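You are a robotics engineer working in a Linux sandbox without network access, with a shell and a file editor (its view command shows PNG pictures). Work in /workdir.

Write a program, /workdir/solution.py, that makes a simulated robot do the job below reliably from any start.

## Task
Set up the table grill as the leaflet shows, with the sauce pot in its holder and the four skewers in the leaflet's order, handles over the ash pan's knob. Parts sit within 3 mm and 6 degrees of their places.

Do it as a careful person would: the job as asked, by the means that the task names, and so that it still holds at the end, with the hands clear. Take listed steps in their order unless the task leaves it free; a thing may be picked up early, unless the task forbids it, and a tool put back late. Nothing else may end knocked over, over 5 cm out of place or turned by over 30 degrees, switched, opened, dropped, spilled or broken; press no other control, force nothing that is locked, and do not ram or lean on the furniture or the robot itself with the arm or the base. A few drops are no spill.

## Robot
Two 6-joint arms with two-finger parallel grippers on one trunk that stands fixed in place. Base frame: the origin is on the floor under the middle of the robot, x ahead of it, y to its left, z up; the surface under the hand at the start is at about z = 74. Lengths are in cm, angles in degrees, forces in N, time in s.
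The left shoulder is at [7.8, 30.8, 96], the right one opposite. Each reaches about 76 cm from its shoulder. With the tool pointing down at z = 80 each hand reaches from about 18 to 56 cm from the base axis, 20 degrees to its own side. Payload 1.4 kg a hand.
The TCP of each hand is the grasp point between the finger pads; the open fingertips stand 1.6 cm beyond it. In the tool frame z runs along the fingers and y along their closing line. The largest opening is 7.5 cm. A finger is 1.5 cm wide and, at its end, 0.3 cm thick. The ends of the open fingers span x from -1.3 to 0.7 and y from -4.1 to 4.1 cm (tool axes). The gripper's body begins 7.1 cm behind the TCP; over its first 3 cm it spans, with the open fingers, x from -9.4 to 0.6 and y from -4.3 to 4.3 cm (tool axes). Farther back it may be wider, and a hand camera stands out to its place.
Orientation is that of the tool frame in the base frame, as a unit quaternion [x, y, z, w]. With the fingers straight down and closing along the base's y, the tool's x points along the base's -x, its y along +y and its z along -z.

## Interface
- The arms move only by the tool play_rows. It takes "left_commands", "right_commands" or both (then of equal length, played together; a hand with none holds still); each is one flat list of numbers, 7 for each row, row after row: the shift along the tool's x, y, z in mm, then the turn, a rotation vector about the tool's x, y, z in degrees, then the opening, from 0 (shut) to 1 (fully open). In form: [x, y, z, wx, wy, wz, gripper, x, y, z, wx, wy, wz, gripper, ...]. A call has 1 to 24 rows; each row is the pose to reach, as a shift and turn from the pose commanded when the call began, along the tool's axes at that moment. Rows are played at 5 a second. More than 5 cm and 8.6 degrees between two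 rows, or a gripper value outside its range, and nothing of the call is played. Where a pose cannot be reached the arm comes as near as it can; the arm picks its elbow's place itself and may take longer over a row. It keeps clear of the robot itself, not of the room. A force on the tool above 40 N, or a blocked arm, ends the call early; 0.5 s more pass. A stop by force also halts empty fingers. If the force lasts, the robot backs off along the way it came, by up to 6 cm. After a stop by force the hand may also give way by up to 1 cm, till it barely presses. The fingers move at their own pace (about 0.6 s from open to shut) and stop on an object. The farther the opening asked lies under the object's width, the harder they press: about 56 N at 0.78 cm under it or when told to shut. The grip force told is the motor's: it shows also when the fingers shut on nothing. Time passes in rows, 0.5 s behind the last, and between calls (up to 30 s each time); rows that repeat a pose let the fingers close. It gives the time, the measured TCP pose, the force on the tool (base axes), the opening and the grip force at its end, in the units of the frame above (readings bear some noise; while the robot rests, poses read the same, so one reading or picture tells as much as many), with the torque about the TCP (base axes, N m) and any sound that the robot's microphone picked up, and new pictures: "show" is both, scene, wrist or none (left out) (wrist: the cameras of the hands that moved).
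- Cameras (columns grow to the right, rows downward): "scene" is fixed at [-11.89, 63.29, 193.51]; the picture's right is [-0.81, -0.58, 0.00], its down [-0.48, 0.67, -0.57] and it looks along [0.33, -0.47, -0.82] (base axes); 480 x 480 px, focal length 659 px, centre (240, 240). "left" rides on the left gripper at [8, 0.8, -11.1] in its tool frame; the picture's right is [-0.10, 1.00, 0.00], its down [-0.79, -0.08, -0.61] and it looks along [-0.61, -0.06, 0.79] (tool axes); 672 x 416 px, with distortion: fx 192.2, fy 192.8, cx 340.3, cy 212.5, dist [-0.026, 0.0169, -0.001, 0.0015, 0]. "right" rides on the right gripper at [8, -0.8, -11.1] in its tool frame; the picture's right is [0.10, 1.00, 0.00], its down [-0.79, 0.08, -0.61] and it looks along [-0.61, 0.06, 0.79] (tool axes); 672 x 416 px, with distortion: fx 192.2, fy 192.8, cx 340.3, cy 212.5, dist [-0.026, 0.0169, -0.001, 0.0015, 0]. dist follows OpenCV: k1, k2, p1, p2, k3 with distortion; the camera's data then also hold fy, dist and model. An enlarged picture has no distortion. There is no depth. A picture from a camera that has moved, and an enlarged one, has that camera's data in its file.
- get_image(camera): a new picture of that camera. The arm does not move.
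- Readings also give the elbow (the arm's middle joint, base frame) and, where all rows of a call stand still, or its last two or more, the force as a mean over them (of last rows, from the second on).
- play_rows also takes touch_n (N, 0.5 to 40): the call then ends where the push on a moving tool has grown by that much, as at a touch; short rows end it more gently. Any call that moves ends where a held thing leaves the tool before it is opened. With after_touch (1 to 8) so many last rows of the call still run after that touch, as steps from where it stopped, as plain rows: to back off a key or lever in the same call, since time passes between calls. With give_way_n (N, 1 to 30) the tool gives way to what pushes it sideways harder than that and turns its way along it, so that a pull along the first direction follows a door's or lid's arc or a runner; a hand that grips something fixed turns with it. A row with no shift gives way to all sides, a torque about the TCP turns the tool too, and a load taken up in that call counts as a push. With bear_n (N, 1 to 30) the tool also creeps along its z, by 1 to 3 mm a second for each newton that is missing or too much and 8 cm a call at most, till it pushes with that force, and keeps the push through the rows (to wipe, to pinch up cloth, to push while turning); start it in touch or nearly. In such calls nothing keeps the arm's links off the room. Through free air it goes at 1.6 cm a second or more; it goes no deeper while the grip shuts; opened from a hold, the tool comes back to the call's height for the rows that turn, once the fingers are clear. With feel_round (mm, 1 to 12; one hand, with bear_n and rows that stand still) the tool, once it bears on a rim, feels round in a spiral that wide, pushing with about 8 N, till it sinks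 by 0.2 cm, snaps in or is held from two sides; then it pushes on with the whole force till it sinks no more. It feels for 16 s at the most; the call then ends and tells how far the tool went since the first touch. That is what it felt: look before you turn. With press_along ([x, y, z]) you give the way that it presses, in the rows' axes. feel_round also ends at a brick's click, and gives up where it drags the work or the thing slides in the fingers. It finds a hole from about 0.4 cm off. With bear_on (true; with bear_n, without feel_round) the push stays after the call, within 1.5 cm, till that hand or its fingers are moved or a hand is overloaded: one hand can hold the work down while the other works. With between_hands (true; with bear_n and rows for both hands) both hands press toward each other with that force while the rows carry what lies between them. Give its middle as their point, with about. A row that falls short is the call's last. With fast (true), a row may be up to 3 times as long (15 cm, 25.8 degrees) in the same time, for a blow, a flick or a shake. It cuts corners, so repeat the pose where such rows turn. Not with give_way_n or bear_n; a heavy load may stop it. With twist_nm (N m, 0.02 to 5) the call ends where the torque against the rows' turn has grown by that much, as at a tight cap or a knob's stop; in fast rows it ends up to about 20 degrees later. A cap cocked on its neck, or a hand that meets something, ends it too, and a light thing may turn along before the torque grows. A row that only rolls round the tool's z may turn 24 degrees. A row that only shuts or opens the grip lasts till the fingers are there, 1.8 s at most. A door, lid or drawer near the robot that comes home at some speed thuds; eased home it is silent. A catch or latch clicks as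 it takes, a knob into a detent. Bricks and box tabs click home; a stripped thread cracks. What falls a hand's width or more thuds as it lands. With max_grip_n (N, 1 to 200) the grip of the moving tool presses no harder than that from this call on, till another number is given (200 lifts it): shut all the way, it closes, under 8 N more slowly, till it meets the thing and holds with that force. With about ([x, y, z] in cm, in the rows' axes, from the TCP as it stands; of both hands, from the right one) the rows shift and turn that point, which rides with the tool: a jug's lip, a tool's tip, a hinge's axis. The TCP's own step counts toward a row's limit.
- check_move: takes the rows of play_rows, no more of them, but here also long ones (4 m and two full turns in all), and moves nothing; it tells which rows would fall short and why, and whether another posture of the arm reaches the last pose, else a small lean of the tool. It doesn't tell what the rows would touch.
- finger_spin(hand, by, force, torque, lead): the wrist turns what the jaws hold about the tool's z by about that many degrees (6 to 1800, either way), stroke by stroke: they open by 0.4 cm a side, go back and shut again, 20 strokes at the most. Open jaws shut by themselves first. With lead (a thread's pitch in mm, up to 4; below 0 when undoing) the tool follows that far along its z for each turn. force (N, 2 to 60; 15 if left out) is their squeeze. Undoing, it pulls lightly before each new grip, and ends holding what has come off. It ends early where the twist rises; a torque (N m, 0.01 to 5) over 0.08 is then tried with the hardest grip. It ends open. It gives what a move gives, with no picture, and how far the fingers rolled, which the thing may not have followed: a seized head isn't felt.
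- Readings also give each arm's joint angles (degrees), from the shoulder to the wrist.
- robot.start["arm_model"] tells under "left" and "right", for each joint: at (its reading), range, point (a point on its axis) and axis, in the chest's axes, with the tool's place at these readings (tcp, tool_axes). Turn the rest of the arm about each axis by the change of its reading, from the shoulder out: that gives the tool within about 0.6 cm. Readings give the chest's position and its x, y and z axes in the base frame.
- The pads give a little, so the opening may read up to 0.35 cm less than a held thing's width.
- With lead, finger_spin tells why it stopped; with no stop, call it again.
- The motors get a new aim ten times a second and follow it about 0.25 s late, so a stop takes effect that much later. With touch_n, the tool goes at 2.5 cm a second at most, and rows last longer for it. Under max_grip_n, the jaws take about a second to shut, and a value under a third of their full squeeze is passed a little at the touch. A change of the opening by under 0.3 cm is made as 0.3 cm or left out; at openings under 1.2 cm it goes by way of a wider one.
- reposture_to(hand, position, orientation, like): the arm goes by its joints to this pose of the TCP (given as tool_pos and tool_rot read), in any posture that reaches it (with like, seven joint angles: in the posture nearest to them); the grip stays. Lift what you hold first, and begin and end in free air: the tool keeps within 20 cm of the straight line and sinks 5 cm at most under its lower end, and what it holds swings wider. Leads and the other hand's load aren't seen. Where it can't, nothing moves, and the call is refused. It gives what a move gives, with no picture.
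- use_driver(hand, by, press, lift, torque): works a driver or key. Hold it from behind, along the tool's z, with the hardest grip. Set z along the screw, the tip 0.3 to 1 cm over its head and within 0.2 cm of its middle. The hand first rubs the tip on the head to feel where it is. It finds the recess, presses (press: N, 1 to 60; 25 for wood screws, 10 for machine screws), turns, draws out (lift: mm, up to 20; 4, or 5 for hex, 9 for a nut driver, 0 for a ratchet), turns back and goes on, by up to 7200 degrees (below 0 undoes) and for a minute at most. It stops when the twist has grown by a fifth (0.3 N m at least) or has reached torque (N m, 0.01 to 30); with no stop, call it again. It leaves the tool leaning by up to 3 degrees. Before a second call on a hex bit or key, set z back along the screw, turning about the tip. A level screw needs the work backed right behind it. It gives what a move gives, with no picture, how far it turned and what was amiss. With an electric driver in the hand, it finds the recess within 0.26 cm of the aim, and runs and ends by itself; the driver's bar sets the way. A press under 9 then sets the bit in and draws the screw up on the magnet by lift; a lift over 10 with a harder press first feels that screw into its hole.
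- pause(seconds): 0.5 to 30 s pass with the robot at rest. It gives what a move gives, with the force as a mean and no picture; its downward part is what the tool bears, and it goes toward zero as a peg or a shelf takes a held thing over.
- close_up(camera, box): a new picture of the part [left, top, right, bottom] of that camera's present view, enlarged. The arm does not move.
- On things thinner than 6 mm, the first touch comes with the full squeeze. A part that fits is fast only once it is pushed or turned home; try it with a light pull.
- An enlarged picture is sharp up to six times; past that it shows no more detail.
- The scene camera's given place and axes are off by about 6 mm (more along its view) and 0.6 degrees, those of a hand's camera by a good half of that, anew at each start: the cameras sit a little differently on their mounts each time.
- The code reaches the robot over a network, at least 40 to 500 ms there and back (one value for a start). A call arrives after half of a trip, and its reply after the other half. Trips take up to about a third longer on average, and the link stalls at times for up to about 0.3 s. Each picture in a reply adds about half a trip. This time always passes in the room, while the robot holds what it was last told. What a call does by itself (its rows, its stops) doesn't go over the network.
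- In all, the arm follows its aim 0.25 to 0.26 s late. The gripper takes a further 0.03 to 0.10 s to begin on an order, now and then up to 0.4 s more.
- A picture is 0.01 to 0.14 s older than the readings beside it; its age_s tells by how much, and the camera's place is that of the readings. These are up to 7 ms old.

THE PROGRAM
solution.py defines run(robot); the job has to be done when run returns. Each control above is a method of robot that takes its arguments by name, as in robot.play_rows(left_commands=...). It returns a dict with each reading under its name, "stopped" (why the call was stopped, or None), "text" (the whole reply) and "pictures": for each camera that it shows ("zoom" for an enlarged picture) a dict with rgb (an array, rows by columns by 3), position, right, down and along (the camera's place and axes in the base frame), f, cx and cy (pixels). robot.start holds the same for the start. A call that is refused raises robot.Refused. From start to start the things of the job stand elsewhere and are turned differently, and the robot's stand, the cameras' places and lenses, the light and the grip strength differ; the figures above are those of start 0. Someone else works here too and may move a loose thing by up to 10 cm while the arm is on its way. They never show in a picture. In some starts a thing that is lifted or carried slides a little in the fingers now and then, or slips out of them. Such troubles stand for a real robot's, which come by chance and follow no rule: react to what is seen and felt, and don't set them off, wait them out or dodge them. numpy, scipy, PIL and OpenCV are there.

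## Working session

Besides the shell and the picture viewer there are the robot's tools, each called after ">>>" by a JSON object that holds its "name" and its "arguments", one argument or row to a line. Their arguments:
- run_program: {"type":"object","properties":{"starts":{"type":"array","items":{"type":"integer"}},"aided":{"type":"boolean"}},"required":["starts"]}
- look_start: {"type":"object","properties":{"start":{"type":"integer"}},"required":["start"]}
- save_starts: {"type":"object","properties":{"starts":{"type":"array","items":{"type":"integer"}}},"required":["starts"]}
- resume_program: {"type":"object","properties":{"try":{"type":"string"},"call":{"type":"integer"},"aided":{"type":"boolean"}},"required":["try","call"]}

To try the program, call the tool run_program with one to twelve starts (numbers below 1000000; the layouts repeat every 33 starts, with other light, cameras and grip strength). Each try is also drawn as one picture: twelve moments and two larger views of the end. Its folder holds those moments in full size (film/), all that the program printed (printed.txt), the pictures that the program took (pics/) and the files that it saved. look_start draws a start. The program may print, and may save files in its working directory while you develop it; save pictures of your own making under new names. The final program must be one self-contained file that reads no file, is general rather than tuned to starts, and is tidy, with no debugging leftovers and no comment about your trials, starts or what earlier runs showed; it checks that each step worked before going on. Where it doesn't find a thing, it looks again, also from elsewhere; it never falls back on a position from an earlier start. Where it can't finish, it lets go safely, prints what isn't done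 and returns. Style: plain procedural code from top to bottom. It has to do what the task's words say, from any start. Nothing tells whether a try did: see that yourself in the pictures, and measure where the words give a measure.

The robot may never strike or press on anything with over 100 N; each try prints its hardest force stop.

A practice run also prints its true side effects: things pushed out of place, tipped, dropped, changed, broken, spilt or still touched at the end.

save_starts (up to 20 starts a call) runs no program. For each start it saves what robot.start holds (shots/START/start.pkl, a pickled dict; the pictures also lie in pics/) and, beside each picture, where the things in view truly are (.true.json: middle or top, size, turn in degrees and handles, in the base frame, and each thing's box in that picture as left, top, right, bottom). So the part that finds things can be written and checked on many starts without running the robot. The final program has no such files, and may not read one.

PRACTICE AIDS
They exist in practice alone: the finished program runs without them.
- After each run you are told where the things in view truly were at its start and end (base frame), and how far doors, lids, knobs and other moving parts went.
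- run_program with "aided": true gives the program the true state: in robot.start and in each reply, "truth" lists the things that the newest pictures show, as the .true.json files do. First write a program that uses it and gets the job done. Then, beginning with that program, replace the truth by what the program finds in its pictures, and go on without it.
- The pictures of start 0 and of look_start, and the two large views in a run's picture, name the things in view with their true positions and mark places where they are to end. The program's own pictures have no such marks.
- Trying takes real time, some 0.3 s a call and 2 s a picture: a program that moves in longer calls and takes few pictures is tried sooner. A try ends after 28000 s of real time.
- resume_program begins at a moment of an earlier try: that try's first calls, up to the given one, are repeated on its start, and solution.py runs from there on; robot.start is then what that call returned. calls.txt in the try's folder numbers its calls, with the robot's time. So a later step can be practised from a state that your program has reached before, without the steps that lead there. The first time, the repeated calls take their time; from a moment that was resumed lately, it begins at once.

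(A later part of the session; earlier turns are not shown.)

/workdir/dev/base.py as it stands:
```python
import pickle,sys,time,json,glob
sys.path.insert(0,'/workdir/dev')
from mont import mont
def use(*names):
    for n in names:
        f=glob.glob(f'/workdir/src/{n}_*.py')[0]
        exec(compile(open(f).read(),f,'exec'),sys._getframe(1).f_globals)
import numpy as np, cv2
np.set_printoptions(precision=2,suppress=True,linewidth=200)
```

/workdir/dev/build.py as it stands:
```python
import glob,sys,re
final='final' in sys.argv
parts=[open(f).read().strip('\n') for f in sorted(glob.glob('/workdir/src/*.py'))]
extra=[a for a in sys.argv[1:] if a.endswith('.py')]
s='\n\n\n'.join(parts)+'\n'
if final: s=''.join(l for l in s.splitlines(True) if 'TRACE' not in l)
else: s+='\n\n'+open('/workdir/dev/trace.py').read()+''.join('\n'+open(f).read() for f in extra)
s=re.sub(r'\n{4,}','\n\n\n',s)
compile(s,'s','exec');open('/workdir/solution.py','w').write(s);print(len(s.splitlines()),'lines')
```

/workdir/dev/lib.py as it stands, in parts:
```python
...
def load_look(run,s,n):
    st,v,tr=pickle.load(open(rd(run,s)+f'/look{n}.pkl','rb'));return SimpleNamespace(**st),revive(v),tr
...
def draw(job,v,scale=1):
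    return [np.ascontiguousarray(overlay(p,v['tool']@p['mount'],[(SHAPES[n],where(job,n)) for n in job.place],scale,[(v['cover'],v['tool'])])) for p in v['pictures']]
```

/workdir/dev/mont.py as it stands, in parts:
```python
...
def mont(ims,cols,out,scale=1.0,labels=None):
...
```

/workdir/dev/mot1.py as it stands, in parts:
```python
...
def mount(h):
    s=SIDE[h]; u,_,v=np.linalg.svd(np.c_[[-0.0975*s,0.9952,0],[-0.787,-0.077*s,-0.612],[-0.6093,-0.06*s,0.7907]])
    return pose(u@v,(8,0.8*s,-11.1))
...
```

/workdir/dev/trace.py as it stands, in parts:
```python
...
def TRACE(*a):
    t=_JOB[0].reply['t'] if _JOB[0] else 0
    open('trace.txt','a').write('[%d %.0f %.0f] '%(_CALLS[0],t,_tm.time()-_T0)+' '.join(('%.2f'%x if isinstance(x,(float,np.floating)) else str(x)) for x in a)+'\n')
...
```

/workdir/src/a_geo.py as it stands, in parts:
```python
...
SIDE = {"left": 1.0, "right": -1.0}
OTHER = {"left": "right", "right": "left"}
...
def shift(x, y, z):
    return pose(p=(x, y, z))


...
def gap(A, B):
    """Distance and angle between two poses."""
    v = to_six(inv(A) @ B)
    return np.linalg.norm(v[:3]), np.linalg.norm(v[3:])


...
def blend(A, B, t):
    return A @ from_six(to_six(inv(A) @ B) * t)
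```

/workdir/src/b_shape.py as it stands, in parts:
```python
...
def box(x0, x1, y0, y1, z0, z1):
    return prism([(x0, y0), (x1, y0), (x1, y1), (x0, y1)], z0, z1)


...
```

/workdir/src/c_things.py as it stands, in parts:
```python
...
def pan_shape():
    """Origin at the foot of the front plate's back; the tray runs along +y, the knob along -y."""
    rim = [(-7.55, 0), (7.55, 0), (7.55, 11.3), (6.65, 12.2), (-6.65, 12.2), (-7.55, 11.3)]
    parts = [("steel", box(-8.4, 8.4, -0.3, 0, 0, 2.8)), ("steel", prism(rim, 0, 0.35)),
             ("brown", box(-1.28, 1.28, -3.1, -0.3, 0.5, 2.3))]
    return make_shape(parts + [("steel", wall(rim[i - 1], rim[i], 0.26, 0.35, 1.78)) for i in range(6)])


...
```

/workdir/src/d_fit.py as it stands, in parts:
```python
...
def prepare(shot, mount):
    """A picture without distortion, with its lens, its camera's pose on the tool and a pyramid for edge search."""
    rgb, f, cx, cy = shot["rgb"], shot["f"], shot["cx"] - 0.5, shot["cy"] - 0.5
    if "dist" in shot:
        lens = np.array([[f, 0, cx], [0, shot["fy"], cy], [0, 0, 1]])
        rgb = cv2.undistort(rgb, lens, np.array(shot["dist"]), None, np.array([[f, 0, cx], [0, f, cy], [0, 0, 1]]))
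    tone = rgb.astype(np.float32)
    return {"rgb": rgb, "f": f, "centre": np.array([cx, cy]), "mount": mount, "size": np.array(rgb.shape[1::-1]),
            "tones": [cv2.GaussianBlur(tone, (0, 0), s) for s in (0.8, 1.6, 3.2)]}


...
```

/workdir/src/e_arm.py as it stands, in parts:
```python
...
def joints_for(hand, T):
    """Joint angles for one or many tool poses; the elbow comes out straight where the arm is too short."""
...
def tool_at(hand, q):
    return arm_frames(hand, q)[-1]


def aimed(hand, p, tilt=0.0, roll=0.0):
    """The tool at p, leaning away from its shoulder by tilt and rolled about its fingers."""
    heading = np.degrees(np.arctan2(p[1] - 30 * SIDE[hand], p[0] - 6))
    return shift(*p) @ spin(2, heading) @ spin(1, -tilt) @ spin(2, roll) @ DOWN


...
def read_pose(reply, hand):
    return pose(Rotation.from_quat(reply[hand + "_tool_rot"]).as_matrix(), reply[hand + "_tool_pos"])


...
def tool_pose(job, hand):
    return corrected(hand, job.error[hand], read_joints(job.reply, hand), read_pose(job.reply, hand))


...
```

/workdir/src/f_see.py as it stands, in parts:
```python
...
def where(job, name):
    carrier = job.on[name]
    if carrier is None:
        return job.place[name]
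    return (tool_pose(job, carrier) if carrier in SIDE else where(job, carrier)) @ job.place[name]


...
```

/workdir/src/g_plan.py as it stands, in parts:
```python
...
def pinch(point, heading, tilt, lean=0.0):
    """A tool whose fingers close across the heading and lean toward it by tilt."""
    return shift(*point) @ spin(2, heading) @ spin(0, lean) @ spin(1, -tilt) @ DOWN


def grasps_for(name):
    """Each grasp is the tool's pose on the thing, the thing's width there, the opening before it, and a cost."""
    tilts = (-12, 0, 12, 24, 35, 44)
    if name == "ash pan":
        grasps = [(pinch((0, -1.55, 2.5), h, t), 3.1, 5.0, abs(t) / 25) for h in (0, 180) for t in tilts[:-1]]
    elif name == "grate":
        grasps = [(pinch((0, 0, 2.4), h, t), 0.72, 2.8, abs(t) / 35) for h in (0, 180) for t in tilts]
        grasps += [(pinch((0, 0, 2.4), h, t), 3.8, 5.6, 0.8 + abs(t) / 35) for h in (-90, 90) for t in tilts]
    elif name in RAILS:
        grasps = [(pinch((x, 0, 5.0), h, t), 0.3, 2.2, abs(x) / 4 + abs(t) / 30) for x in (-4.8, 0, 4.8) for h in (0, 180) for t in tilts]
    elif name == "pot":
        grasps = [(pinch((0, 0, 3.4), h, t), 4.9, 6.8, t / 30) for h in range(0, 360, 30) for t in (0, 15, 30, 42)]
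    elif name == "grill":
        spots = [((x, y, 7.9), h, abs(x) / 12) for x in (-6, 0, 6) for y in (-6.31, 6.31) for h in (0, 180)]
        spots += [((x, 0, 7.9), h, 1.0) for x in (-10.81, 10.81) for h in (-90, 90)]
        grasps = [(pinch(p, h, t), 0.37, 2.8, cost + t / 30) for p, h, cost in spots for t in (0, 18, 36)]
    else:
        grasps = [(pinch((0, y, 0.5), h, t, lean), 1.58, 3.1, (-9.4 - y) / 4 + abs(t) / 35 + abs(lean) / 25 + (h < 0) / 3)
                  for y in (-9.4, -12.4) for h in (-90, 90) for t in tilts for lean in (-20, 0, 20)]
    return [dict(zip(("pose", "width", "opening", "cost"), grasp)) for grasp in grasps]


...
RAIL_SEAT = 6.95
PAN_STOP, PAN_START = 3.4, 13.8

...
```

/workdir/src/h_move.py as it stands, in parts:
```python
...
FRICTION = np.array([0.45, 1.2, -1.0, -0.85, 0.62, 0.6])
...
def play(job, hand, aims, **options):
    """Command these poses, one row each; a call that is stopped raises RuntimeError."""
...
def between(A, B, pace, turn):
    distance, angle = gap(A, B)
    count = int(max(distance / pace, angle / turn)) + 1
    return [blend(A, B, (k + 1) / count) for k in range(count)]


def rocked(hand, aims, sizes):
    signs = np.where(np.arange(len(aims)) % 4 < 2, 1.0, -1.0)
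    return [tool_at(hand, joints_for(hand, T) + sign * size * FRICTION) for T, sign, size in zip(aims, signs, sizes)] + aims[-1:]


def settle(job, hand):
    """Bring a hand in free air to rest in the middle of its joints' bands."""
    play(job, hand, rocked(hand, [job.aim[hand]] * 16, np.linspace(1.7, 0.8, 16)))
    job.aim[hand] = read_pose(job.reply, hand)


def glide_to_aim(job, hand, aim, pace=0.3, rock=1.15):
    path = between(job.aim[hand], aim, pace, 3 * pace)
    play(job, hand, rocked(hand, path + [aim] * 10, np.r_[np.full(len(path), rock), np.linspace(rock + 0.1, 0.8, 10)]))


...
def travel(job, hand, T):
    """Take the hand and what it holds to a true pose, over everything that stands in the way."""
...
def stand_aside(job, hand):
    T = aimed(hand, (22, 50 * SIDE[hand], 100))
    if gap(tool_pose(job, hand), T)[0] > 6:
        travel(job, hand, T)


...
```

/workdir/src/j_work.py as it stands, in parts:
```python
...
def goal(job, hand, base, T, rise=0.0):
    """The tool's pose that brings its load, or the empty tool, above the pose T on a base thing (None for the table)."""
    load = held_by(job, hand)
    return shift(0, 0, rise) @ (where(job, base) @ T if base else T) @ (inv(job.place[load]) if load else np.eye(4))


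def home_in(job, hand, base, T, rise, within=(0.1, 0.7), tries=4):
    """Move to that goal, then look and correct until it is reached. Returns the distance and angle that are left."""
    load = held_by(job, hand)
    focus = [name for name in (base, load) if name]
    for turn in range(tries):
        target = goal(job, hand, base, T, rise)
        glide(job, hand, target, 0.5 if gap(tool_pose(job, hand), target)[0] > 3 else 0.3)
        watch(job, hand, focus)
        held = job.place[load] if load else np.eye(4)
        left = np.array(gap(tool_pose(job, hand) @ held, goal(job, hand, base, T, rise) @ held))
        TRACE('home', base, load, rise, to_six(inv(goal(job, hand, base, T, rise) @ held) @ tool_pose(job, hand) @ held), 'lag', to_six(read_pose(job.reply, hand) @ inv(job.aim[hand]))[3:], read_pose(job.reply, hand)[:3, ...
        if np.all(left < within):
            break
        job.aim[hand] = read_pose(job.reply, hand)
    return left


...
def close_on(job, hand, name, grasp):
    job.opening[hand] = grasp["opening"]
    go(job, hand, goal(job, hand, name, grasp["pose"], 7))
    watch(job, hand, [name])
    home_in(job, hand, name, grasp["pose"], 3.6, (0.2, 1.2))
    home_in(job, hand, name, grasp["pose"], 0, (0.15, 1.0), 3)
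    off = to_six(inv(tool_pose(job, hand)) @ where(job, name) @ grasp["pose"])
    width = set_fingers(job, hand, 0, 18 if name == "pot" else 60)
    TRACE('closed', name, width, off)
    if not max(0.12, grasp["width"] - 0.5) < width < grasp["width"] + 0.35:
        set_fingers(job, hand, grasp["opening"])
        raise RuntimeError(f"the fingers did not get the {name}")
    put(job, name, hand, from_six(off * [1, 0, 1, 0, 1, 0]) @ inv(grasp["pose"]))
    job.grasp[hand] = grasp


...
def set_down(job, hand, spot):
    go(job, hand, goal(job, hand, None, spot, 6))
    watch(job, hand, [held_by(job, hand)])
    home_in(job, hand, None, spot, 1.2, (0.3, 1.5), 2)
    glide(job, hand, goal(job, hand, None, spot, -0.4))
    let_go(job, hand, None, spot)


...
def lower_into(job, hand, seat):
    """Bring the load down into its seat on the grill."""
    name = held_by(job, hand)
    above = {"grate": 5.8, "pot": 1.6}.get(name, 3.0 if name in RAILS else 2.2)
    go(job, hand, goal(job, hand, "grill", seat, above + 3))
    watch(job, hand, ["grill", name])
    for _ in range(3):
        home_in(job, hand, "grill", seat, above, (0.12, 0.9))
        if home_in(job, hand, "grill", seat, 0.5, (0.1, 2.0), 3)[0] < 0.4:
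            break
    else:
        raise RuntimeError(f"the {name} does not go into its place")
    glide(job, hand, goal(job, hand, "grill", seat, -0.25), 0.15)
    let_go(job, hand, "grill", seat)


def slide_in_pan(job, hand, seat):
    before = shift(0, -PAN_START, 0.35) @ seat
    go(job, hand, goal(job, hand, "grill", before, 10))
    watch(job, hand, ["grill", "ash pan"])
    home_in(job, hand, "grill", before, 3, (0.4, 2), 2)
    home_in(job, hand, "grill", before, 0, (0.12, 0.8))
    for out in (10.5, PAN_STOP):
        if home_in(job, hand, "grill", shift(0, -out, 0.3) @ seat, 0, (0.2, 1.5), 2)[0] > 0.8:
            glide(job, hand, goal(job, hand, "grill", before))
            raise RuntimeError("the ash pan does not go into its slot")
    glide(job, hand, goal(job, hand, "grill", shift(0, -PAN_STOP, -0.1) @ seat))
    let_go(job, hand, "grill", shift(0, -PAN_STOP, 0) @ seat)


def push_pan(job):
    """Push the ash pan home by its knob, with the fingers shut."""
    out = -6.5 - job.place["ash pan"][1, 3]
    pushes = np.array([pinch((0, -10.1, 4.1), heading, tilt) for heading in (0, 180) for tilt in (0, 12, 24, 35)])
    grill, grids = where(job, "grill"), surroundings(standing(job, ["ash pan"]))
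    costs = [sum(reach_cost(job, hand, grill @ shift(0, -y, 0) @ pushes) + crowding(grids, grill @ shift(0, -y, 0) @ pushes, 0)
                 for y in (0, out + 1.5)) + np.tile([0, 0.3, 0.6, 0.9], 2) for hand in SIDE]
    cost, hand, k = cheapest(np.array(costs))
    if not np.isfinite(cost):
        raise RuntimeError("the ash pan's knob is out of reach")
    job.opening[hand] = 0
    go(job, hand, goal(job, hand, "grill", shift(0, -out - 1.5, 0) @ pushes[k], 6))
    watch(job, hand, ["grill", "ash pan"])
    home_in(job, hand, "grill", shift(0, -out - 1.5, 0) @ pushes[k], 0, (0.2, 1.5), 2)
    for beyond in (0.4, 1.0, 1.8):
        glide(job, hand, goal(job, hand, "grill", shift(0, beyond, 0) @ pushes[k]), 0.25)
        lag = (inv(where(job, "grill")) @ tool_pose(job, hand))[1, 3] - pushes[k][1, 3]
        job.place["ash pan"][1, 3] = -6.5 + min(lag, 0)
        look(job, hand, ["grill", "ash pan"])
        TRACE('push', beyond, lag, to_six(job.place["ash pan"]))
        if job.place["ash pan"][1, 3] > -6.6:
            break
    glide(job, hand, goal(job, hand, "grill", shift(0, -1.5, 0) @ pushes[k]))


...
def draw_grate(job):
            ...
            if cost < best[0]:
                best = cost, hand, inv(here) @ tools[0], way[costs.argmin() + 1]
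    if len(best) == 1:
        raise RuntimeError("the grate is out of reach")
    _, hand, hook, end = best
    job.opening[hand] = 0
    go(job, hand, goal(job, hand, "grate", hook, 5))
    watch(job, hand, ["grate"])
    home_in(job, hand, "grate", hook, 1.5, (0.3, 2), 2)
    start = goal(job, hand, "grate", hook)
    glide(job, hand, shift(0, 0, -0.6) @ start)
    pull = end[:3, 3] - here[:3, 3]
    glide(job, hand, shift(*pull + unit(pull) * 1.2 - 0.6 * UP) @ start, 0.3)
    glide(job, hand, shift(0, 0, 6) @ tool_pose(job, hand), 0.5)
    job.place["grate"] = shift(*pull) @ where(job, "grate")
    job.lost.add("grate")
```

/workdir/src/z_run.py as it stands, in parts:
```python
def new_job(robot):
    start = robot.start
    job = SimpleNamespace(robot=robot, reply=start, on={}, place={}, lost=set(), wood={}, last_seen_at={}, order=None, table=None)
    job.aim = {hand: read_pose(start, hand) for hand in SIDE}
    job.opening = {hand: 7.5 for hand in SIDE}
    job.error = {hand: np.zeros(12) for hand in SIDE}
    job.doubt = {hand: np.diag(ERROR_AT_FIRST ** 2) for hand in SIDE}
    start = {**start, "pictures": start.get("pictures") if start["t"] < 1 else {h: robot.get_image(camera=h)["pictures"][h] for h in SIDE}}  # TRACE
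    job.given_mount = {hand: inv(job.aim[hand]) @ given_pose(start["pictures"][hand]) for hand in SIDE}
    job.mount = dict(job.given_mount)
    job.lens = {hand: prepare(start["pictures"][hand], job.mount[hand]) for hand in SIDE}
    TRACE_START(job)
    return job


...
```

>>> {"name": "run_program", "arguments": {
  "starts": [30,5],
  "aided": true
}}

```text
start 30: the program crashed; ended at 118 s after 40 calls; force stops 0; side effects: none; picture: runs/014_start30/film.png
truly, at the start (base frame, cm): table grill middle [41.0, -8.3, 78.6], turned -94.0 degrees; ash pan middle [32.8, 22.5, 75.4], turned 71.0 degrees; fire grate middle [59.0, 17.9, 75.6], turned 180.0 degrees; notched rail middle [43.9, 42.7, 77.4], turned -7.0 degrees; notched rail middle [43.4, 38.4, 77.4], turned -7.0 degrees; sausage skewer middle [40.3, -45.9, 77.3], turned -90.0 degrees; maize skewer middle [40.2, -36.3, 77.3], turned -90.0 degrees; pepper skewer middle [40.3, -50.7, 77.3], turned -90.0 degrees; cheese skewer middle [40.3, -41.1, 77.3], turned -90.0 degrees; sauce pot middle [55.4, -0.1, 76.2], turned 177.0 degrees; rail stand middle [43.7, 40.5, 75.0], turned -97.0 degrees; skewer rest middle [43.7, -43.5, 76.3], turned -90.0 degrees
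truly, at the end (base frame, cm): table grill middle [41.0, -8.3, 78.6], turned -94.0 degrees; ash pan middle [32.8, 22.5, 75.4], turned 71.0 degrees; fire grate middle [59.0, 17.9, 75.6], turned 180.0 degrees; notched rail middle [43.9, 42.7, 77.4], turned -7.0 degrees; notched rail middle [43.4, 38.4, 77.4], turned -7.0 degrees; sausage skewer middle [40.3, -45.9, 77.3], turned -90.0 degrees; maize skewer middle [40.2, -36.3, 77.3], turned -90.0 degrees; pepper skewer middle [40.3, -50.7, 77.3], turned -90.0 degrees; cheese skewer middle [40.3, -41.1, 77.3], turned -90.0 degrees; sauce pot middle [55.4, -0.1, 76.2], turned 177.0 degrees; rail stand middle [43.7, 40.5, 75.0], turned -97.0 degrees; skewer rest middle [43.7, -43.5, 76.3], turned -90.0 degrees
Traceback (most recent call last):
  File "solution.py", line 1727, in run
    bring(job, name)
    ~~~~~^^^^^^^^^^^
  File "solution.py", line 1699, in bring
    pick(job, hand, name, GRASPS[name][k])
    ~~~~^^^^^^^^^^^^^^^^^^^^^^^^^^^^^^^^^^
  File "solution.py", line 1492, in pick
    close_on(job, hand, name, grasp)
    ~~~~~~~~^^^^^^^^^^^^^^^^^^^^^^^^
  File "solution.py", line 1486, in close_on
    raise RuntimeError(f"the fingers did not get the {name}")
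RuntimeError: the fingers did not get the ash pan

start 5: the program crashed; ended at 211 s after 99 calls; force stops 0; side effects: none; picture: runs/014_start5/film.png
truly, at the start (base frame, cm): table grill middle [43.3, -11.4, 78.6], turned -92.0 degrees; ash pan middle [39.9, 16.4, 75.4], turned -96.0 degrees; fire grate middle [62.8, 14.6, 75.6], turned -168.0 degrees; notched rail middle [41.8, 34.4, 77.4], turned -7.0 degrees; notched rail middle [41.2, 30.0, 77.4], turned -7.0 degrees; sausage skewer middle [40.5, -49.4, 77.3], turned -72.0 degrees; maize skewer middle [37.5, -40.3, 77.3], turned -72.0 degrees; pepper skewer middle [42.0, -54.0, 77.3], turned -72.0 degrees; cheese skewer middle [39.0, -44.8, 77.3], turned -72.0 degrees; sauce pot middle [30.0, -12.1, 76.2], turned -90.0 degrees; rail stand middle [41.5, 32.2, 75.0], turned -97.0 degrees; skewer rest middle [43.0, -46.0, 76.3], turned -72.0 degrees; leaflet middle [66.3, -40.8, 87.3], turned -94.0 degrees
truly, at the end (base frame, cm): table grill middle [43.3, -11.4, 78.6], turned -92.0 degrees; ash pan middle [39.9, 16.4, 75.4], turned -96.0 degrees; fire grate middle [62.8, 14.6, 75.6], turned -168.0 degrees; notched rail middle [41.8, 34.4, 77.4], turned -7.0 degrees; notched rail middle [41.2, 30.0, 77.4], turned -7.0 degrees; sausage skewer middle [40.5, -49.4, 77.3], turned -72.0 degrees; maize skewer middle [37.5, -40.3, 77.3], turned -72.0 degrees; pepper skewer middle [42.0, -54.0, 77.3], turned -72.0 degrees; cheese skewer middle [39.0, -44.8, 77.3], turned -72.0 degrees; sauce pot middle [29.8, -24.8, 76.2], turned 89.0 degrees; rail stand middle [41.5, 32.2, 75.0], turned -97.0 degrees; skewer rest middle [43.0, -46.0, 76.3], turned -72.0 degrees
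Traceback (most recent call last):
  File "solution.py", line 1727, in run
    bring(job, name)
    ~~~~~^^^^^^^^^^^
  File "solution.py", line 1699, in bring
    pick(job, hand, name, GRASPS[name][k])
    ~~~~^^^^^^^^^^^^^^^^^^^^^^^^^^^^^^^^^^
  File "solution.py", line 1492, in pick
    close_on(job, hand, name, grasp)
    ~~~~~~~~^^^^^^^^^^^^^^^^^^^^^^^^
  File "solution.py", line 1486, in close_on
    raise RuntimeError(f"the fingers did not get the {name}")
RuntimeError: the fingers did not get the ash pan
```

```bash
cd /workdir; grep -v locate runs/014_start5/trace.txt | cut -c1-260; grep closed runs/014_start30/trace.txt; wc -l solution.py src/*
```

```text
[12 24 20] mount left [ 0.04 -0.17 -0.27  0.09 -0.02 -0.01] {'tips': (np.float64(0.452955876166702), np.float64(4831.597260405672))}
[25 52 41] mount right [-0.05  0.21 -0.13 -0.01 -0.02 -0.04] {'tips': (np.float64(0.5121482945583758), np.float64(4806.378105781105))}
[25 52 45]   register 0 0.83 [-0.25  0.05 -0.33  0.09  0.38 -0.1 ]
[25 52 45]   register 0 0.84 [-0.04 -0.04 -0.06  0.02 -0.15 -0.16]
[25 52 58] order (np.float64(0.8723211663439578), ('sausage', 'maize', 'pepper', 'cheese'))
[25 52 58] order (np.float64(0.8520622017161684), ('sausage', 'maize', 'pepper', 'cheese'))
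[25 52 58] order (np.float64(0.7003570244710611), ('sausage', 'maize', 'pepper', 'cheese'))
[25 52 60] plan 1 [ 43.54  -8.46  74.    -0.    -0.   -91.57] [('pot', 'right')]
[30 83 82]   register 0 0.75 [-0.25  0.04  0.13  2.3   2.25  0.04]
[30 83 82] look 1 r corr 0.30 3.0 *pot 0.78/1124 
[33 88 87]   register 0 0.77 [ 0.05  0.04 -0.02 -0.   -0.   -0.12]
[33 88 87] look 2 r corr 0.14 0.1 *pot 0.77/1321 
[33 88 87] home pot None 3.60 [ 0.11  0.23  0.05 -0.03 -0.02  0.14] lag [-0.12  0.08 -0.09] [-0.2  -0.07 -0.03]
[36 91 90]   register 0 0.78 [ 0.01 -0.02  0.01  0.06  0.   -0.  ]
[36 91 90] look 3 r corr 0.03 0.1 *pot 0.76/1320 
[36 91 90] home pot None 3.60 [-0.1  -0.19 -0.09  0.13 -0.11 -0.24] lag [ 0.1  -0.05  0.34] [0.16 0.12 0.09]
[39 95 93]   register 0 0.78 [-0.02  0.05  0.   -0.02  0.   -0.06]
[39 95 94] look 4 r corr 0.07 0.0 *pot 0.78/1323 
[39 95 94] home pot None 3.60 [ 0.09  0.09  0.2  -0.19 -0.    0.11] lag [-0.05  0.2  -0.08] [-0.04 -0.11 -0.18]
[42 98 97]   register 0 0.77 [ 0.09 -0.11 -0.02  0.08 -0.03  0.13]
[42 98 97] look 5 r corr 0.11 0.2 *pot 0.79/1316 
[42 98 97] home pot None 3.60 [-0.03 -0.13 -0.11  0.13 -0.12  0.16] lag [ 0.08 -0.05  0.05] [0.01 0.11 0.08]
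[45 103 101]   register 0 0.82 [ 0.08  0.12 -0.01  0.06  0.19 -0.14]
[45 103 101] look 6 r corr 0.15 0.3 *pot 0.78/1599 
[45 103 101] home pot None 0 [ 0.07  0.21  0.02  0.03  0.11 -0.23] lag [-0.04  0.04  0.  ] [-0.14 -0.07  0.01]
[48 107 104]   register 0 0.82 [-0.06  0.03  0.   -0.03 -0.06 -0.17]
[48 107 104] look 7 r corr 0.05 0.4 *pot 0.78/1641 
[48 107 104] home pot None 0 [-0.22 -0.12 -0.15  0.13 -0.18 -0.33] lag [ 0.14 -0.11 -0.02] [0.16 0.2  0.13]
[51 110 108]   register 0 0.81 [ 0.02 -0.03 -0.02  0.07 -0.    0.02]
[51 110 108] look 8 r corr 0.02 0.2 *pot 0.79/1616 
[51 110 108] home pot None 0 [0.03 0.04 0.05 0.06 0.05 0.07] lag [-0.14  0.03  0.1 ] [-0.08 -0.04 -0.05]
[52 113 110] closed pot 4.75 [-0.03 -0.04 -0.05 -0.06 -0.05 -0.07]
[60 138 136]   register 0 0.79 [ 0.18  0.09 -0.22 -0.57  0.45 -0.1 ]
[60 138 136] look 9 r corr 0.63 0.8 *pot 0.85/1261 
[63 144 142]   register 0 0.83 [ 0.01 -0.02  0.04  0.23  0.29  0.03]
[63 144 142] look 10 r corr 0.12 0.3 *pot 0.87/1277 
[63 144 142] home None pot 1.20 [-0.16 -0.25 -0.02 -1.62  0.45  0.06] lag [ 0.02 -0.08 -0.04] [ 0.2  -0.01 -0.08]
[66 147 147]   register 0 0.85 [ 0.03 -0.01 -0.01  0.07  0.02 -0.07]
[66 147 147] look 11 r corr 0.09 0.1 *pot 0.88/1314 
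[66 147 147] home None pot 1.20 [ 0.11 -0.22 -0.03 -0.15  0.27  0.21] lag [0.05 0.07 0.18] [-0.1   0.12 -0.01]
[72 160 160]   register 0 0.82 [-0.02  0.03 -0.08 -0.19 -0.08 -0.19]
[72 160 160] look 12 r corr 0.07 0.3 *pot 0.83/1260 
[72 160 160] STATE ash pan
[72 160 160] bring ash pan 1.76 left 1 0
[79 183 176]   register 3 0.62 [-0.69  0.32  0.59 -3.44  2.52  0.09]
[79 183 176] look 13 l corr 0.19 3.1 *ash p 0.75/5939 grate 0.38/6714 
[82 189 183]   register 1 0.78 [-0.06  0.16  0.13  0.91 -0.3   0.19]
[82 189 183] look 14 l corr 0.20 0.7 *ash p 0.75/6485 
[82 189 183] home ash pan None 3.60 [-0.03 -0.12  0.37  0.9   0.3   0.93] lag [ 0.33  0.12 -0.02] [-0.18 -0.02 -0.18]
[85 193 187]   register 0 0.80 [ 0.04  0.02 -0.05  0.11 -0.07  0.11]
[85 193 187] look 15 l corr 0.06 0.2 *ash p 0.75/6295 
[85 193 187] home ash pan None 3.60 [-0.01  0.08 -0.22 -0.07 -0.05  0.48] lag [-0.31 -0.1  -0.43] [ 0.1  -0.05  0.18]
[88 196 191]   register 0 0.80 [ 0.01  0.08 -0.06  0.14 -0.14 -0.08]
[88 196 191] look 16 l corr 0.02 0.1 *ash p 0.72/6297 
[88 196 191] home ash pan None 3.60 [ 0.04  0.03  0.13 -0.06  0.07 -0.43] lag [ 0.09 -0.07  0.25] [-0.01  0.04 -0.13]
[91 201 195]   register 0 0.80 [ 0.1  -0.11 -0.08  0.32 -0.02 -0.05]
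[91 201 195] look 17 l corr 0.12 0.2 *ash p 0.68/7199 
[91 201 195] home ash pan None 0 [ 0.12 -0.13  0.09  0.33  0.19 -0.33] lag [0.24 0.1  0.26] [-0.01  0.03 -0.06]
[94 204 199]   register 0 0.80 [-0.    0.02 -0.09  0.19  0.05 -0.01]
[94 204 199] look 18 l corr 0.02 0.0 *ash p 0.68/7237 
[94 204 199] home ash pan None 0 [ 0.1  -0.13  0.11  0.22  0.   -0.04] lag [-0.02  0.24  0.01] [-0.14  0.12 -0.09]
[97 208 202]   register 0 0.74 [ 0.04  0.06  0.16 -1.13  0.5  -0.29]
[97 208 203] look 19 l corr 0.16 0.3 *ash p 0.72/7137 
[97 208 203] home ash pan None 0 [ 0.03  0.17 -0.   -0.46  0.2  -0.25] lag [ 0.02 -0.26  0.2 ] [ 0.14 -0.05  0.07]
[98 210 204] closed ash pan 3.55 [-0.03 -0.17 -0.    0.46 -0.2   0.25]
[39 117 104] closed ash pan 3.55 [ 0.01  0.04  0.   -0.15 -0.09  0.32]
  1782 solution.py
    75 src/a_geo.py
    80 src/b_shape.py
   118 src/c_things.py
   212 src/d_fit.py
    92 src/e_arm.py
   273 src/f_see.py
   292 src/g_plan.py
    89 src/h_move.py
   198 src/i_look.py
   224 src/j_work.py
    63 src/z_run.py
  3498 total
```

```bash
cd /workdir; cat > dev/x_dith.py <<'E'
def run(robot):
    job=new_job(robot);rng=np.random.default_rng(1);out={}
    R={'a':(2,np.linspace(1.25,.8,10)),'b':(2,np.linspace(1.7,.8,16)),'c':(2,np.linspace(1.45,.75,20)),'d':(1,np.linspace(2.6,1.0,16)),'e':(1,np.linspace(2.0,.8,20)),'f':(3,np.linspace(1.35,.7,21)),'g':(2,np.linspace(1.5,1.0,12))}
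    for hand,p,t in (('left',(42,0,92),10),('right',(32,-15,90),0)):
        T0=aimed(hand,p,t);stand_aside(job,OTHER[hand]);travel(job,hand,T0)
        for k,(h,A) in R.items():
            for n in range(7):
                T=shift(*rng.normal(0,.25,3))@T0
                sg=np.where(np.arange(len(A))%(2*h)<h,1,-1);q=joints_for(hand,T)
                play(job,hand,[tool_at(hand,q+s*a*FRICTION) for s,a in zip(sg,A)]+[T])
                Rd=read_pose(job.reply,hand)
                out.setdefault((hand,k),[]).append(np.r_[Rd[:3,3]-T[:3,3],joints_for(hand,Rd)-q])
    for k,v in out.items():
        v=np.array(v);TRACE(k,'sd',v.std(0),'mean',v.mean(0))
E
python3 dev/build.py dev/x_dith.py
```

```text
1797 lines
```

>>> {"name": "run_program", "arguments": {
  "starts": [30,5]
}}

```text
start 30: the program ran to its end; ended at 460 s after 105 calls; force stops 0; side effects: none; picture: runs/015_start30/film.png
truly, at the start (base frame, cm): table grill middle [41.0, -8.3, 78.6], turned -94.0 degrees; ash pan middle [32.8, 22.5, 75.4], turned 71.0 degrees; fire grate middle [59.0, 17.9, 75.6], turned 180.0 degrees; notched rail middle [43.9, 42.7, 77.4], turned -7.0 degrees; notched rail middle [43.4, 38.4, 77.4], turned -7.0 degrees; sausage skewer middle [40.3, -45.9, 77.3], turned -90.0 degrees; maize skewer middle [40.2, -36.3, 77.3], turned -90.0 degrees; pepper skewer middle [40.3, -50.7, 77.3], turned -90.0 degrees; cheese skewer middle [40.3, -41.1, 77.3], turned -90.0 degrees; sauce pot middle [55.4, -0.1, 76.2], turned 177.0 degrees; rail stand middle [43.7, 40.5, 75.0], turned -97.0 degrees; skewer rest middle [43.7, -43.5, 76.3], turned -90.0 degrees
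truly, at the end (base frame, cm): table grill middle [41.0, -8.3, 78.6], turned -94.0 degrees; ash pan middle [32.8, 22.5, 75.4], turned 71.0 degrees; fire grate middle [59.0, 17.9, 75.6], turned 180.0 degrees; notched rail middle [43.9, 42.7, 77.4], turned -7.0 degrees; notched rail middle [43.4, 38.4, 77.4], turned -7.0 degrees; sausage skewer middle [40.3, -45.9, 77.3], turned -90.0 degrees; maize skewer middle [40.2, -36.3, 77.3], turned -90.0 degrees; pepper skewer middle [40.3, -50.7, 77.3], turned -90.0 degrees; cheese skewer middle [40.3, -41.1, 77.3], turned -90.0 degrees; sauce pot middle [55.4, -0.1, 76.2], turned 177.0 degrees; skewer rest middle [43.7, -43.5, 76.3], turned -90.0 degrees; rail stand middle [43.7, 40.5, 75.0], turned -97.0 degrees; leaflet middle [69.2, -29.8, 87.3], turned -80.0 degrees

start 5: the program ran to its end; ended at 432 s after 106 calls; force stops 0; side effects: none; picture: runs/015_start5/film.png
truly, at the start (base frame, cm): table grill middle [43.3, -11.4, 78.6], turned -92.0 degrees; ash pan middle [39.9, 16.4, 75.4], turned -96.0 degrees; fire grate middle [62.8, 14.6, 75.6], turned -168.0 degrees; notched rail middle [41.8, 34.4, 77.4], turned -7.0 degrees; notched rail middle [41.2, 30.0, 77.4], turned -7.0 degrees; sausage skewer middle [40.5, -49.4, 77.3], turned -72.0 degrees; maize skewer middle [37.5, -40.3, 77.3], turned -72.0 degrees; pepper skewer middle [42.0, -54.0, 77.3], turned -72.0 degrees; cheese skewer middle [39.0, -44.8, 77.3], turned -72.0 degrees; sauce pot middle [30.0, -12.1, 76.2], turned -90.0 degrees; rail stand middle [41.5, 32.2, 75.0], turned -97.0 degrees; skewer rest middle [43.0, -46.0, 76.3], turned -72.0 degrees; leaflet middle [66.3, -40.8, 87.3], turned -94.0 degrees
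truly, at the end (base frame, cm): table grill middle [43.3, -11.4, 78.6], turned -92.0 degrees; ash pan middle [39.9, 16.4, 75.4], turned -96.0 degrees; fire grate middle [62.8, 14.6, 75.6], turned -168.0 degrees; notched rail middle [41.8, 34.4, 77.4], turned -7.0 degrees; notched rail middle [41.2, 30.0, 77.4], turned -7.0 degrees; sausage skewer middle [40.5, -49.4, 77.3], turned -72.0 degrees; maize skewer middle [37.5, -40.3, 77.3], turned -72.0 degrees; pepper skewer middle [42.0, -54.0, 77.3], turned -72.0 degrees; cheese skewer middle [39.0, -44.8, 77.3], turned -72.0 degrees; sauce pot middle [30.0, -12.1, 76.2], turned -90.0 degrees; skewer rest middle [43.0, -46.0, 76.3], turned -72.0 degrees; rail stand middle [41.5, 32.2, 75.0], turned -97.0 degrees; leaflet middle [66.3, -40.8, 87.3], turned -94.0 degrees
```

```bash
cd /workdir; cat runs/015*/trace.txt; cat > dev/show.py <<'E'
from lib import *
run,s=sys.argv[1:3];ims=[];lab=[]
for n in sys.argv[3:]:
    job,v,tr=load_look(run,int(s),n.rstrip('r'))
    ims+=[p['rgb'][::-1,::-1,::-1] for p in v['pictures']] if n.endswith('r') else [im[::-1,::-1] for im in draw(job,v)];lab+=[n]*len(v['pictures'])
mont(ims,2,'/workdir/view/a.png',1,lab)
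E
python3 dev/show.py 14 5 13 19 19r
```

```text
[105 460 279] ('left', 'a') sd [0.12 0.11 0.28 0.09 0.32 0.5  0.23 0.07 0.14] mean [ 0.02  0.04 -0.36 -0.02  0.41  0.1  -0.14  0.13  0.14]
[105 460 279] ('left', 'b') sd [0.09 0.06 0.22 0.04 0.23 0.49 0.25 0.04 0.07] mean [-0.12  0.07 -0.33  0.05  0.24  0.33  0.    0.1   0.12]
[105 460 279] ('left', 'c') sd [0.06 0.09 0.18 0.09 0.27 0.38 0.17 0.04 0.1 ] mean [-0.17  0.07 -0.35  0.11  0.2   0.45 -0.03  0.16  0.15]
[105 460 279] ('left', 'd') sd [0.1  0.06 0.24 0.1  0.3  0.48 0.27 0.06 0.13] mean [-0.06  0.   -0.15  0.07  0.18  0.03  0.05  0.13  0.13]
[105 460 279] ('left', 'e') sd [0.08 0.09 0.35 0.1  0.46 0.48 0.21 0.04 0.11] mean [-0.14  0.05 -0.41  0.11  0.33  0.35 -0.05  0.18  0.19]
[105 460 279] ('left', 'f') sd [0.11 0.07 0.26 0.05 0.24 0.43 0.2  0.09 0.06] mean [ 0.06 -0.12  0.03  0.09  0.11 -0.25 -0.1   0.1   0.11]
[105 460 279] ('left', 'g') sd [0.11 0.06 0.22 0.06 0.25 0.59 0.34 0.1  0.08] mean [-0.22  0.13 -0.38  0.08  0.27  0.39  0.2   0.09  0.06]
[105 460 279] ('right', 'a') sd [0.08 0.06 0.09 0.09 0.15 0.22 0.09 0.06 0.18] mean [-0.07  0.01 -0.19  0.02  0.24  0.18 -0.17 -0.1   0.04]
[105 460 279] ('right', 'b') sd [0.06 0.05 0.05 0.07 0.16 0.19 0.09 0.04 0.13] mean [-0.1  -0.05 -0.16 -0.04  0.25  0.12  0.06 -0.1   0.02]
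[105 460 279] ('right', 'c') sd [0.07 0.06 0.04 0.05 0.08 0.1  0.1  0.04 0.07] mean [-0.12 -0.1  -0.17 -0.1   0.17  0.25 -0.02 -0.07  0.02]
[105 460 279] ('right', 'd') sd [0.1  0.08 0.05 0.12 0.17 0.24 0.13 0.1  0.11] mean [-0.06 -0.08 -0.3  -0.08  0.5   0.14 -0.1   0.02  0.03]
[105 460 279] ('right', 'e') sd [0.06 0.08 0.18 0.14 0.31 0.13 0.13 0.08 0.24] mean [-0.04 -0.09 -0.21 -0.08  0.33  0.12 -0.07  0.05 -0.02]
[105 460 279] ('right', 'f') sd [0.07 0.04 0.05 0.04 0.08 0.1  0.14 0.03 0.09] mean [ 0.02  0.01 -0.1  -0.06  0.24 -0.05 -0.04 -0.11 -0.02]
[105 460 279] ('right', 'g') sd [0.06 0.07 0.07 0.09 0.11 0.17 0.08 0.06 0.13] mean [-0.06 -0.08 -0.17 -0.13  0.27  0.11  0.01 -0.14 -0.1 ]
[106 432 265] ('left', 'a') sd [0.09 0.12 0.32 0.06 0.47 0.29 0.22 0.07 0.1 ] mean [-0.1   0.04 -0.16  0.    0.03  0.32 -0.04 -0.13 -0.09]
[106 432 265] ('left', 'b') sd [0.05 0.06 0.1  0.05 0.11 0.21 0.07 0.06 0.07] mean [-0.14 -0.02 -0.21  0.11  0.05  0.4  -0.13 -0.04  0.05]
[106 432 265] ('left', 'c') sd [0.09 0.07 0.23 0.08 0.32 0.32 0.16 0.04 0.09] mean [-0.19  0.06 -0.42  0.06  0.27  0.49 -0.03 -0.11 -0.02]
[106 432 265] ('left', 'd') sd [0.1  0.08 0.17 0.12 0.3  0.37 0.19 0.06 0.06] mean [-0.2   0.05 -0.36  0.09  0.11  0.63 -0.14 -0.04  0.04]
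[106 432 265] ('left', 'e') sd [0.06 0.09 0.29 0.08 0.5  0.45 0.24 0.05 0.13] mean [-0.2  -0.   -0.4   0.15  0.29  0.41 -0.05 -0.01  0.06]
[106 432 265] ('left', 'f') sd [0.08 0.06 0.22 0.05 0.19 0.33 0.27 0.07 0.08] mean [-0.13 -0.02 -0.11  0.09 -0.06  0.36 -0.09 -0.09  0.01]
[106 432 265] ('left', 'g') sd [0.05 0.04 0.14 0.05 0.31 0.29 0.14 0.06 0.05] mean [-0.28  0.06 -0.26  0.11  0.06  0.5   0.13 -0.12  0.09]
[106 432 265] ('right', 'a') sd [0.07 0.06 0.06 0.08 0.16 0.25 0.16 0.04 0.16] mean [-0.1  -0.07 -0.16  0.    0.22  0.15  0.03  0.03 -0.04]
[106 432 265] ('right', 'b') sd [0.05 0.04 0.05 0.07 0.06 0.1  0.09 0.05 0.09] mean [-0.09 -0.06 -0.07 -0.05  0.11  0.08  0.12 -0.07  0.04]
[106 432 265] ('right', 'c') sd [0.07 0.04 0.03 0.07 0.03 0.11 0.09 0.06 0.14] mean [-0.15 -0.07 -0.11 -0.03  0.1   0.22  0.09 -0.07  0.06]
[106 432 265] ('right', 'd') sd [0.03 0.09 0.04 0.13 0.1  0.12 0.13 0.07 0.13] mean [-0.03 -0.05 -0.2  -0.07  0.4   0.02  0.   -0.01  0.04]
[106 432 265] ('right', 'e') sd [0.07 0.09 0.11 0.15 0.26 0.14 0.21 0.05 0.26] mean [-0.04 -0.04 -0.15 -0.03  0.32  0.    0.05  0.    0.03]
[106 432 265] ('right', 'f') sd [0.05 0.04 0.07 0.06 0.13 0.13 0.05 0.05 0.12] mean [-0.08 -0.04 -0.14 -0.02  0.29  0.02  0.1  -0.06  0.01]
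[106 432 265] ('right', 'g') sd [0.04 0.04 0.06 0.04 0.12 0.04 0.11 0.06 0.11] mean [-0.12 -0.08 -0.08 -0.06  0.12  0.1   0.19 -0.07 -0.03]
```

View /workdir/view/a.png

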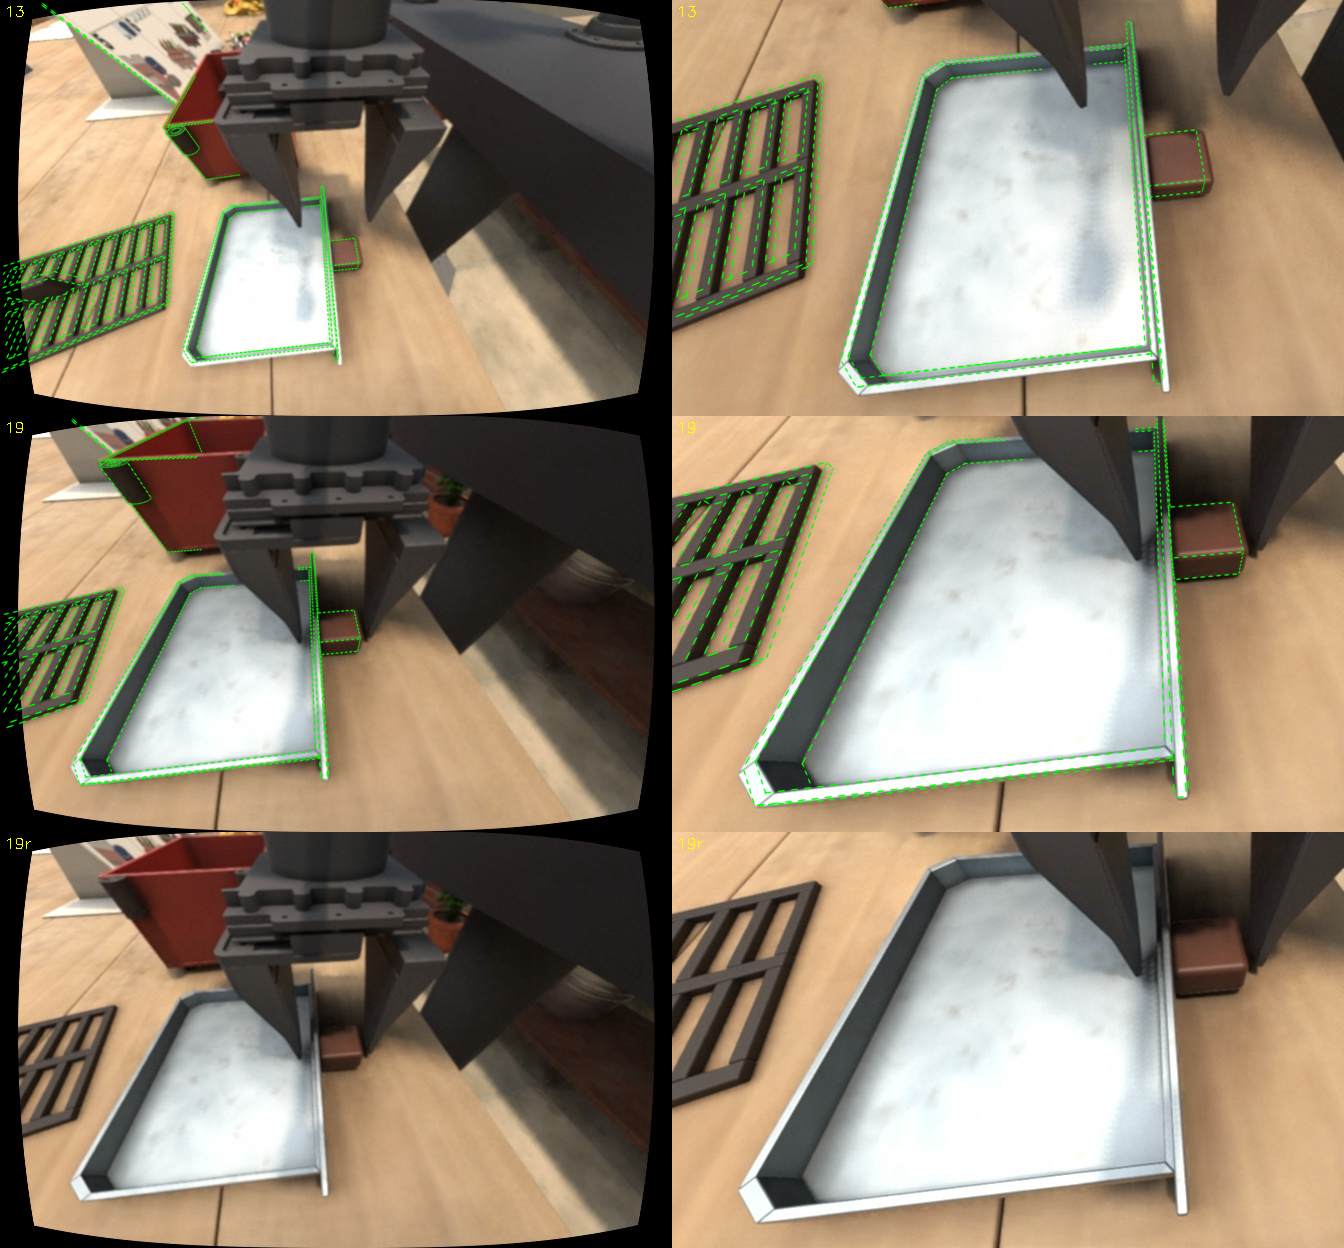

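```bash
cd /workdir/src; python3 - <<'E'
def sub(p,*pairs):
    s=open(p).read()
    for a,b in pairs:
        assert a in s,(p,a)
        s=s.replace(a,b)
    open(p,'w').write(s)
open('/workdir/dev/ed.py','w').write('''def sub(p,*pairs):
    import glob
    p=glob.glob('/workdir/src/'+p+'_*.py')[0] if len(p)==1 else p
    s=open(p).read()
    for a,b in pairs:
        assert a in s,(p,a)
        s=s.replace(a,b)
    open(p,'w').write(s)
def cut(p,a,b,new):
    import glob
    p=glob.glob('/workdir/src/'+p+'_*.py')[0]
    s=open(p).read();i=s.index(a);j=s.index(b,i+1) if b else len(s)
    open(p,'w').write(s[:i]+new+s[j:])
''')
sub('d_fit.py',('''        lens = np.array([[f, 0, cx], [0, shot["fy"], cy], [0, 0, 1]])
        rgb = cv2.undistort(rgb, lens, np.array(shot["dist"]), None, np.array([[f, 0, cx], [0, f, cy], [0, 0, 1]]))''',
'''        lens, f = np.array([[f, 0, cx], [0, shot["fy"], cy], [0, 0, 1]]), 1.1 * f
        ideal = np.array([[f, 0, cx], [0, f, cy], [0, 0, 1]])
        grid = cv2.initUndistortRectifyMap(lens, np.array(shot["dist"]), None, ideal, rgb.shape[1::-1], cv2.CV_32FC1)
        rgb = cv2.remap(rgb, *grid, cv2.INTER_LINEAR, borderMode=cv2.BORDER_REPLICATE)'''))
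sub('z_run.py',('''job.lens = {hand: prepare(start["pictures"][hand], job.mount[hand]) for hand in SIDE}''','''job.lens = {hand: {"f": shot["f"], "centre": np.array([shot["cx"], shot["cy"]]), "size": np.array(shot["rgb"].shape[1::-1])}
                for hand, shot in start["pictures"].items()}'''))
sub('c_things.py',('box(-1.28, 1.28, -3.1, -0.3, 0.5, 2.3)','box(-1.28, 1.28, -3.25, -0.3, 0.5, 2.3)'))
sub('g_plan.py',('(pinch((0, -1.55, 2.5), h, t), 3.1, 5.0,','(pinch((0, -1.5, 2.5), h, t), 3.6, 5.4,'),('PAN_STOP, PAN_START = 3.4, 13.8','PAN_STOP, PAN_START = 3.8, 13.8'))
sub('h_move.py',('''    play(job, hand, rocked(hand, [job.aim[hand]] * 16, np.linspace(1.7, 0.8, 16)))''','''    play(job, hand, rocked(hand, [job.aim[hand]] * 14, np.linspace(1.7, 0.9, 14)))'''),
('''def glide_to_aim(job, hand, aim, pace=0.3, rock=1.15):
    path = between(job.aim[hand], aim, pace, 3 * pace)
    play(job, hand, rocked(hand, path + [aim] * 10, np.r_[np.full(len(path), rock), np.linspace(rock + 0.1, 0.8, 10)]))''',
'''def glide_to_aim(job, hand, aim, pace=0.3):
    path = between(job.aim[hand], aim, pace, 3 * pace)
    play(job, hand, rocked(hand, path + [aim] * 12, np.r_[np.full(len(path), 1.25), np.linspace(1.5, 0.9, 12)]))'''))
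sub('j_work.py',
('within=(0.1, 0.7), tries=4):\n    """Move to that goal, then look and correct until it is reached. Returns the distance and angle that are left."""','within, tries=3):\n    """Move to that goal, then look and correct. within and the result: the miss sideways, in height and in angle."""'),
('''        left = np.array(gap(tool_pose(job, hand) @ held, goal(job, hand, base, T, rise) @ held))
''','''        now, wanted = tool_pose(job, hand) @ held, goal(job, hand, base, T, rise) @ held
        left = np.array([np.linalg.norm((now - wanted)[:2, 3]), abs(now[2, 3] - wanted[2, 3]), gap(now, wanted)[1]])
'''),
('job.aim[hand] = read_pose(job.reply, hand)\n    return left','job.aim[hand] = blend(job.aim[hand], read_pose(job.reply, hand), 0.7)\n    return left'),
('3.6, (0.2, 1.2))','3.6, (0.35, 0.6, 2.0))'),('0, (0.15, 1.0), 3)','0, (0.22, 0.3, 1.2))'),
('1.2, (0.3, 1.5), 2)','1.2, (0.6, 0.5, 2.5), 2)'),
('above, (0.12, 0.9))','above, (0.17, 0.45, 1.2), 4)'),
('if home_in(job, hand, "grill", seat, 0.5, (0.1, 2.0), 3)[0] < 0.4:','if home_in(job, hand, "grill", seat, 0.5, (0.12, 0.4, 2.0))[:2].max() < 0.5:'),
('3, (0.4, 2), 2)','3, (0.5, 0.8, 2.5), 2)'),('before, 0, (0.12, 0.8))','before, 0, (0.2, 0.17, 1.0), 5)'),
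('0, (0.2, 1.5), 2)[0] > 0.8','0, (0.35, 0.3, 2.0), 2)[0] > 0.8'),
('pushes[k], 0, (0.2, 1.5), 2)','pushes[k], 0, (0.4, 0.3, 2.5), 2)'),('hook, 1.5, (0.3, 2), 2)','hook, 1.5, (0.4, 0.3, 2.5), 2)'),
('pinch((0, -10.1, 4.1)','pinch((0, -10.2, 4.1)'))
E
cd /workdir; python3 dev/build.py
```

```text
1786 lines
```

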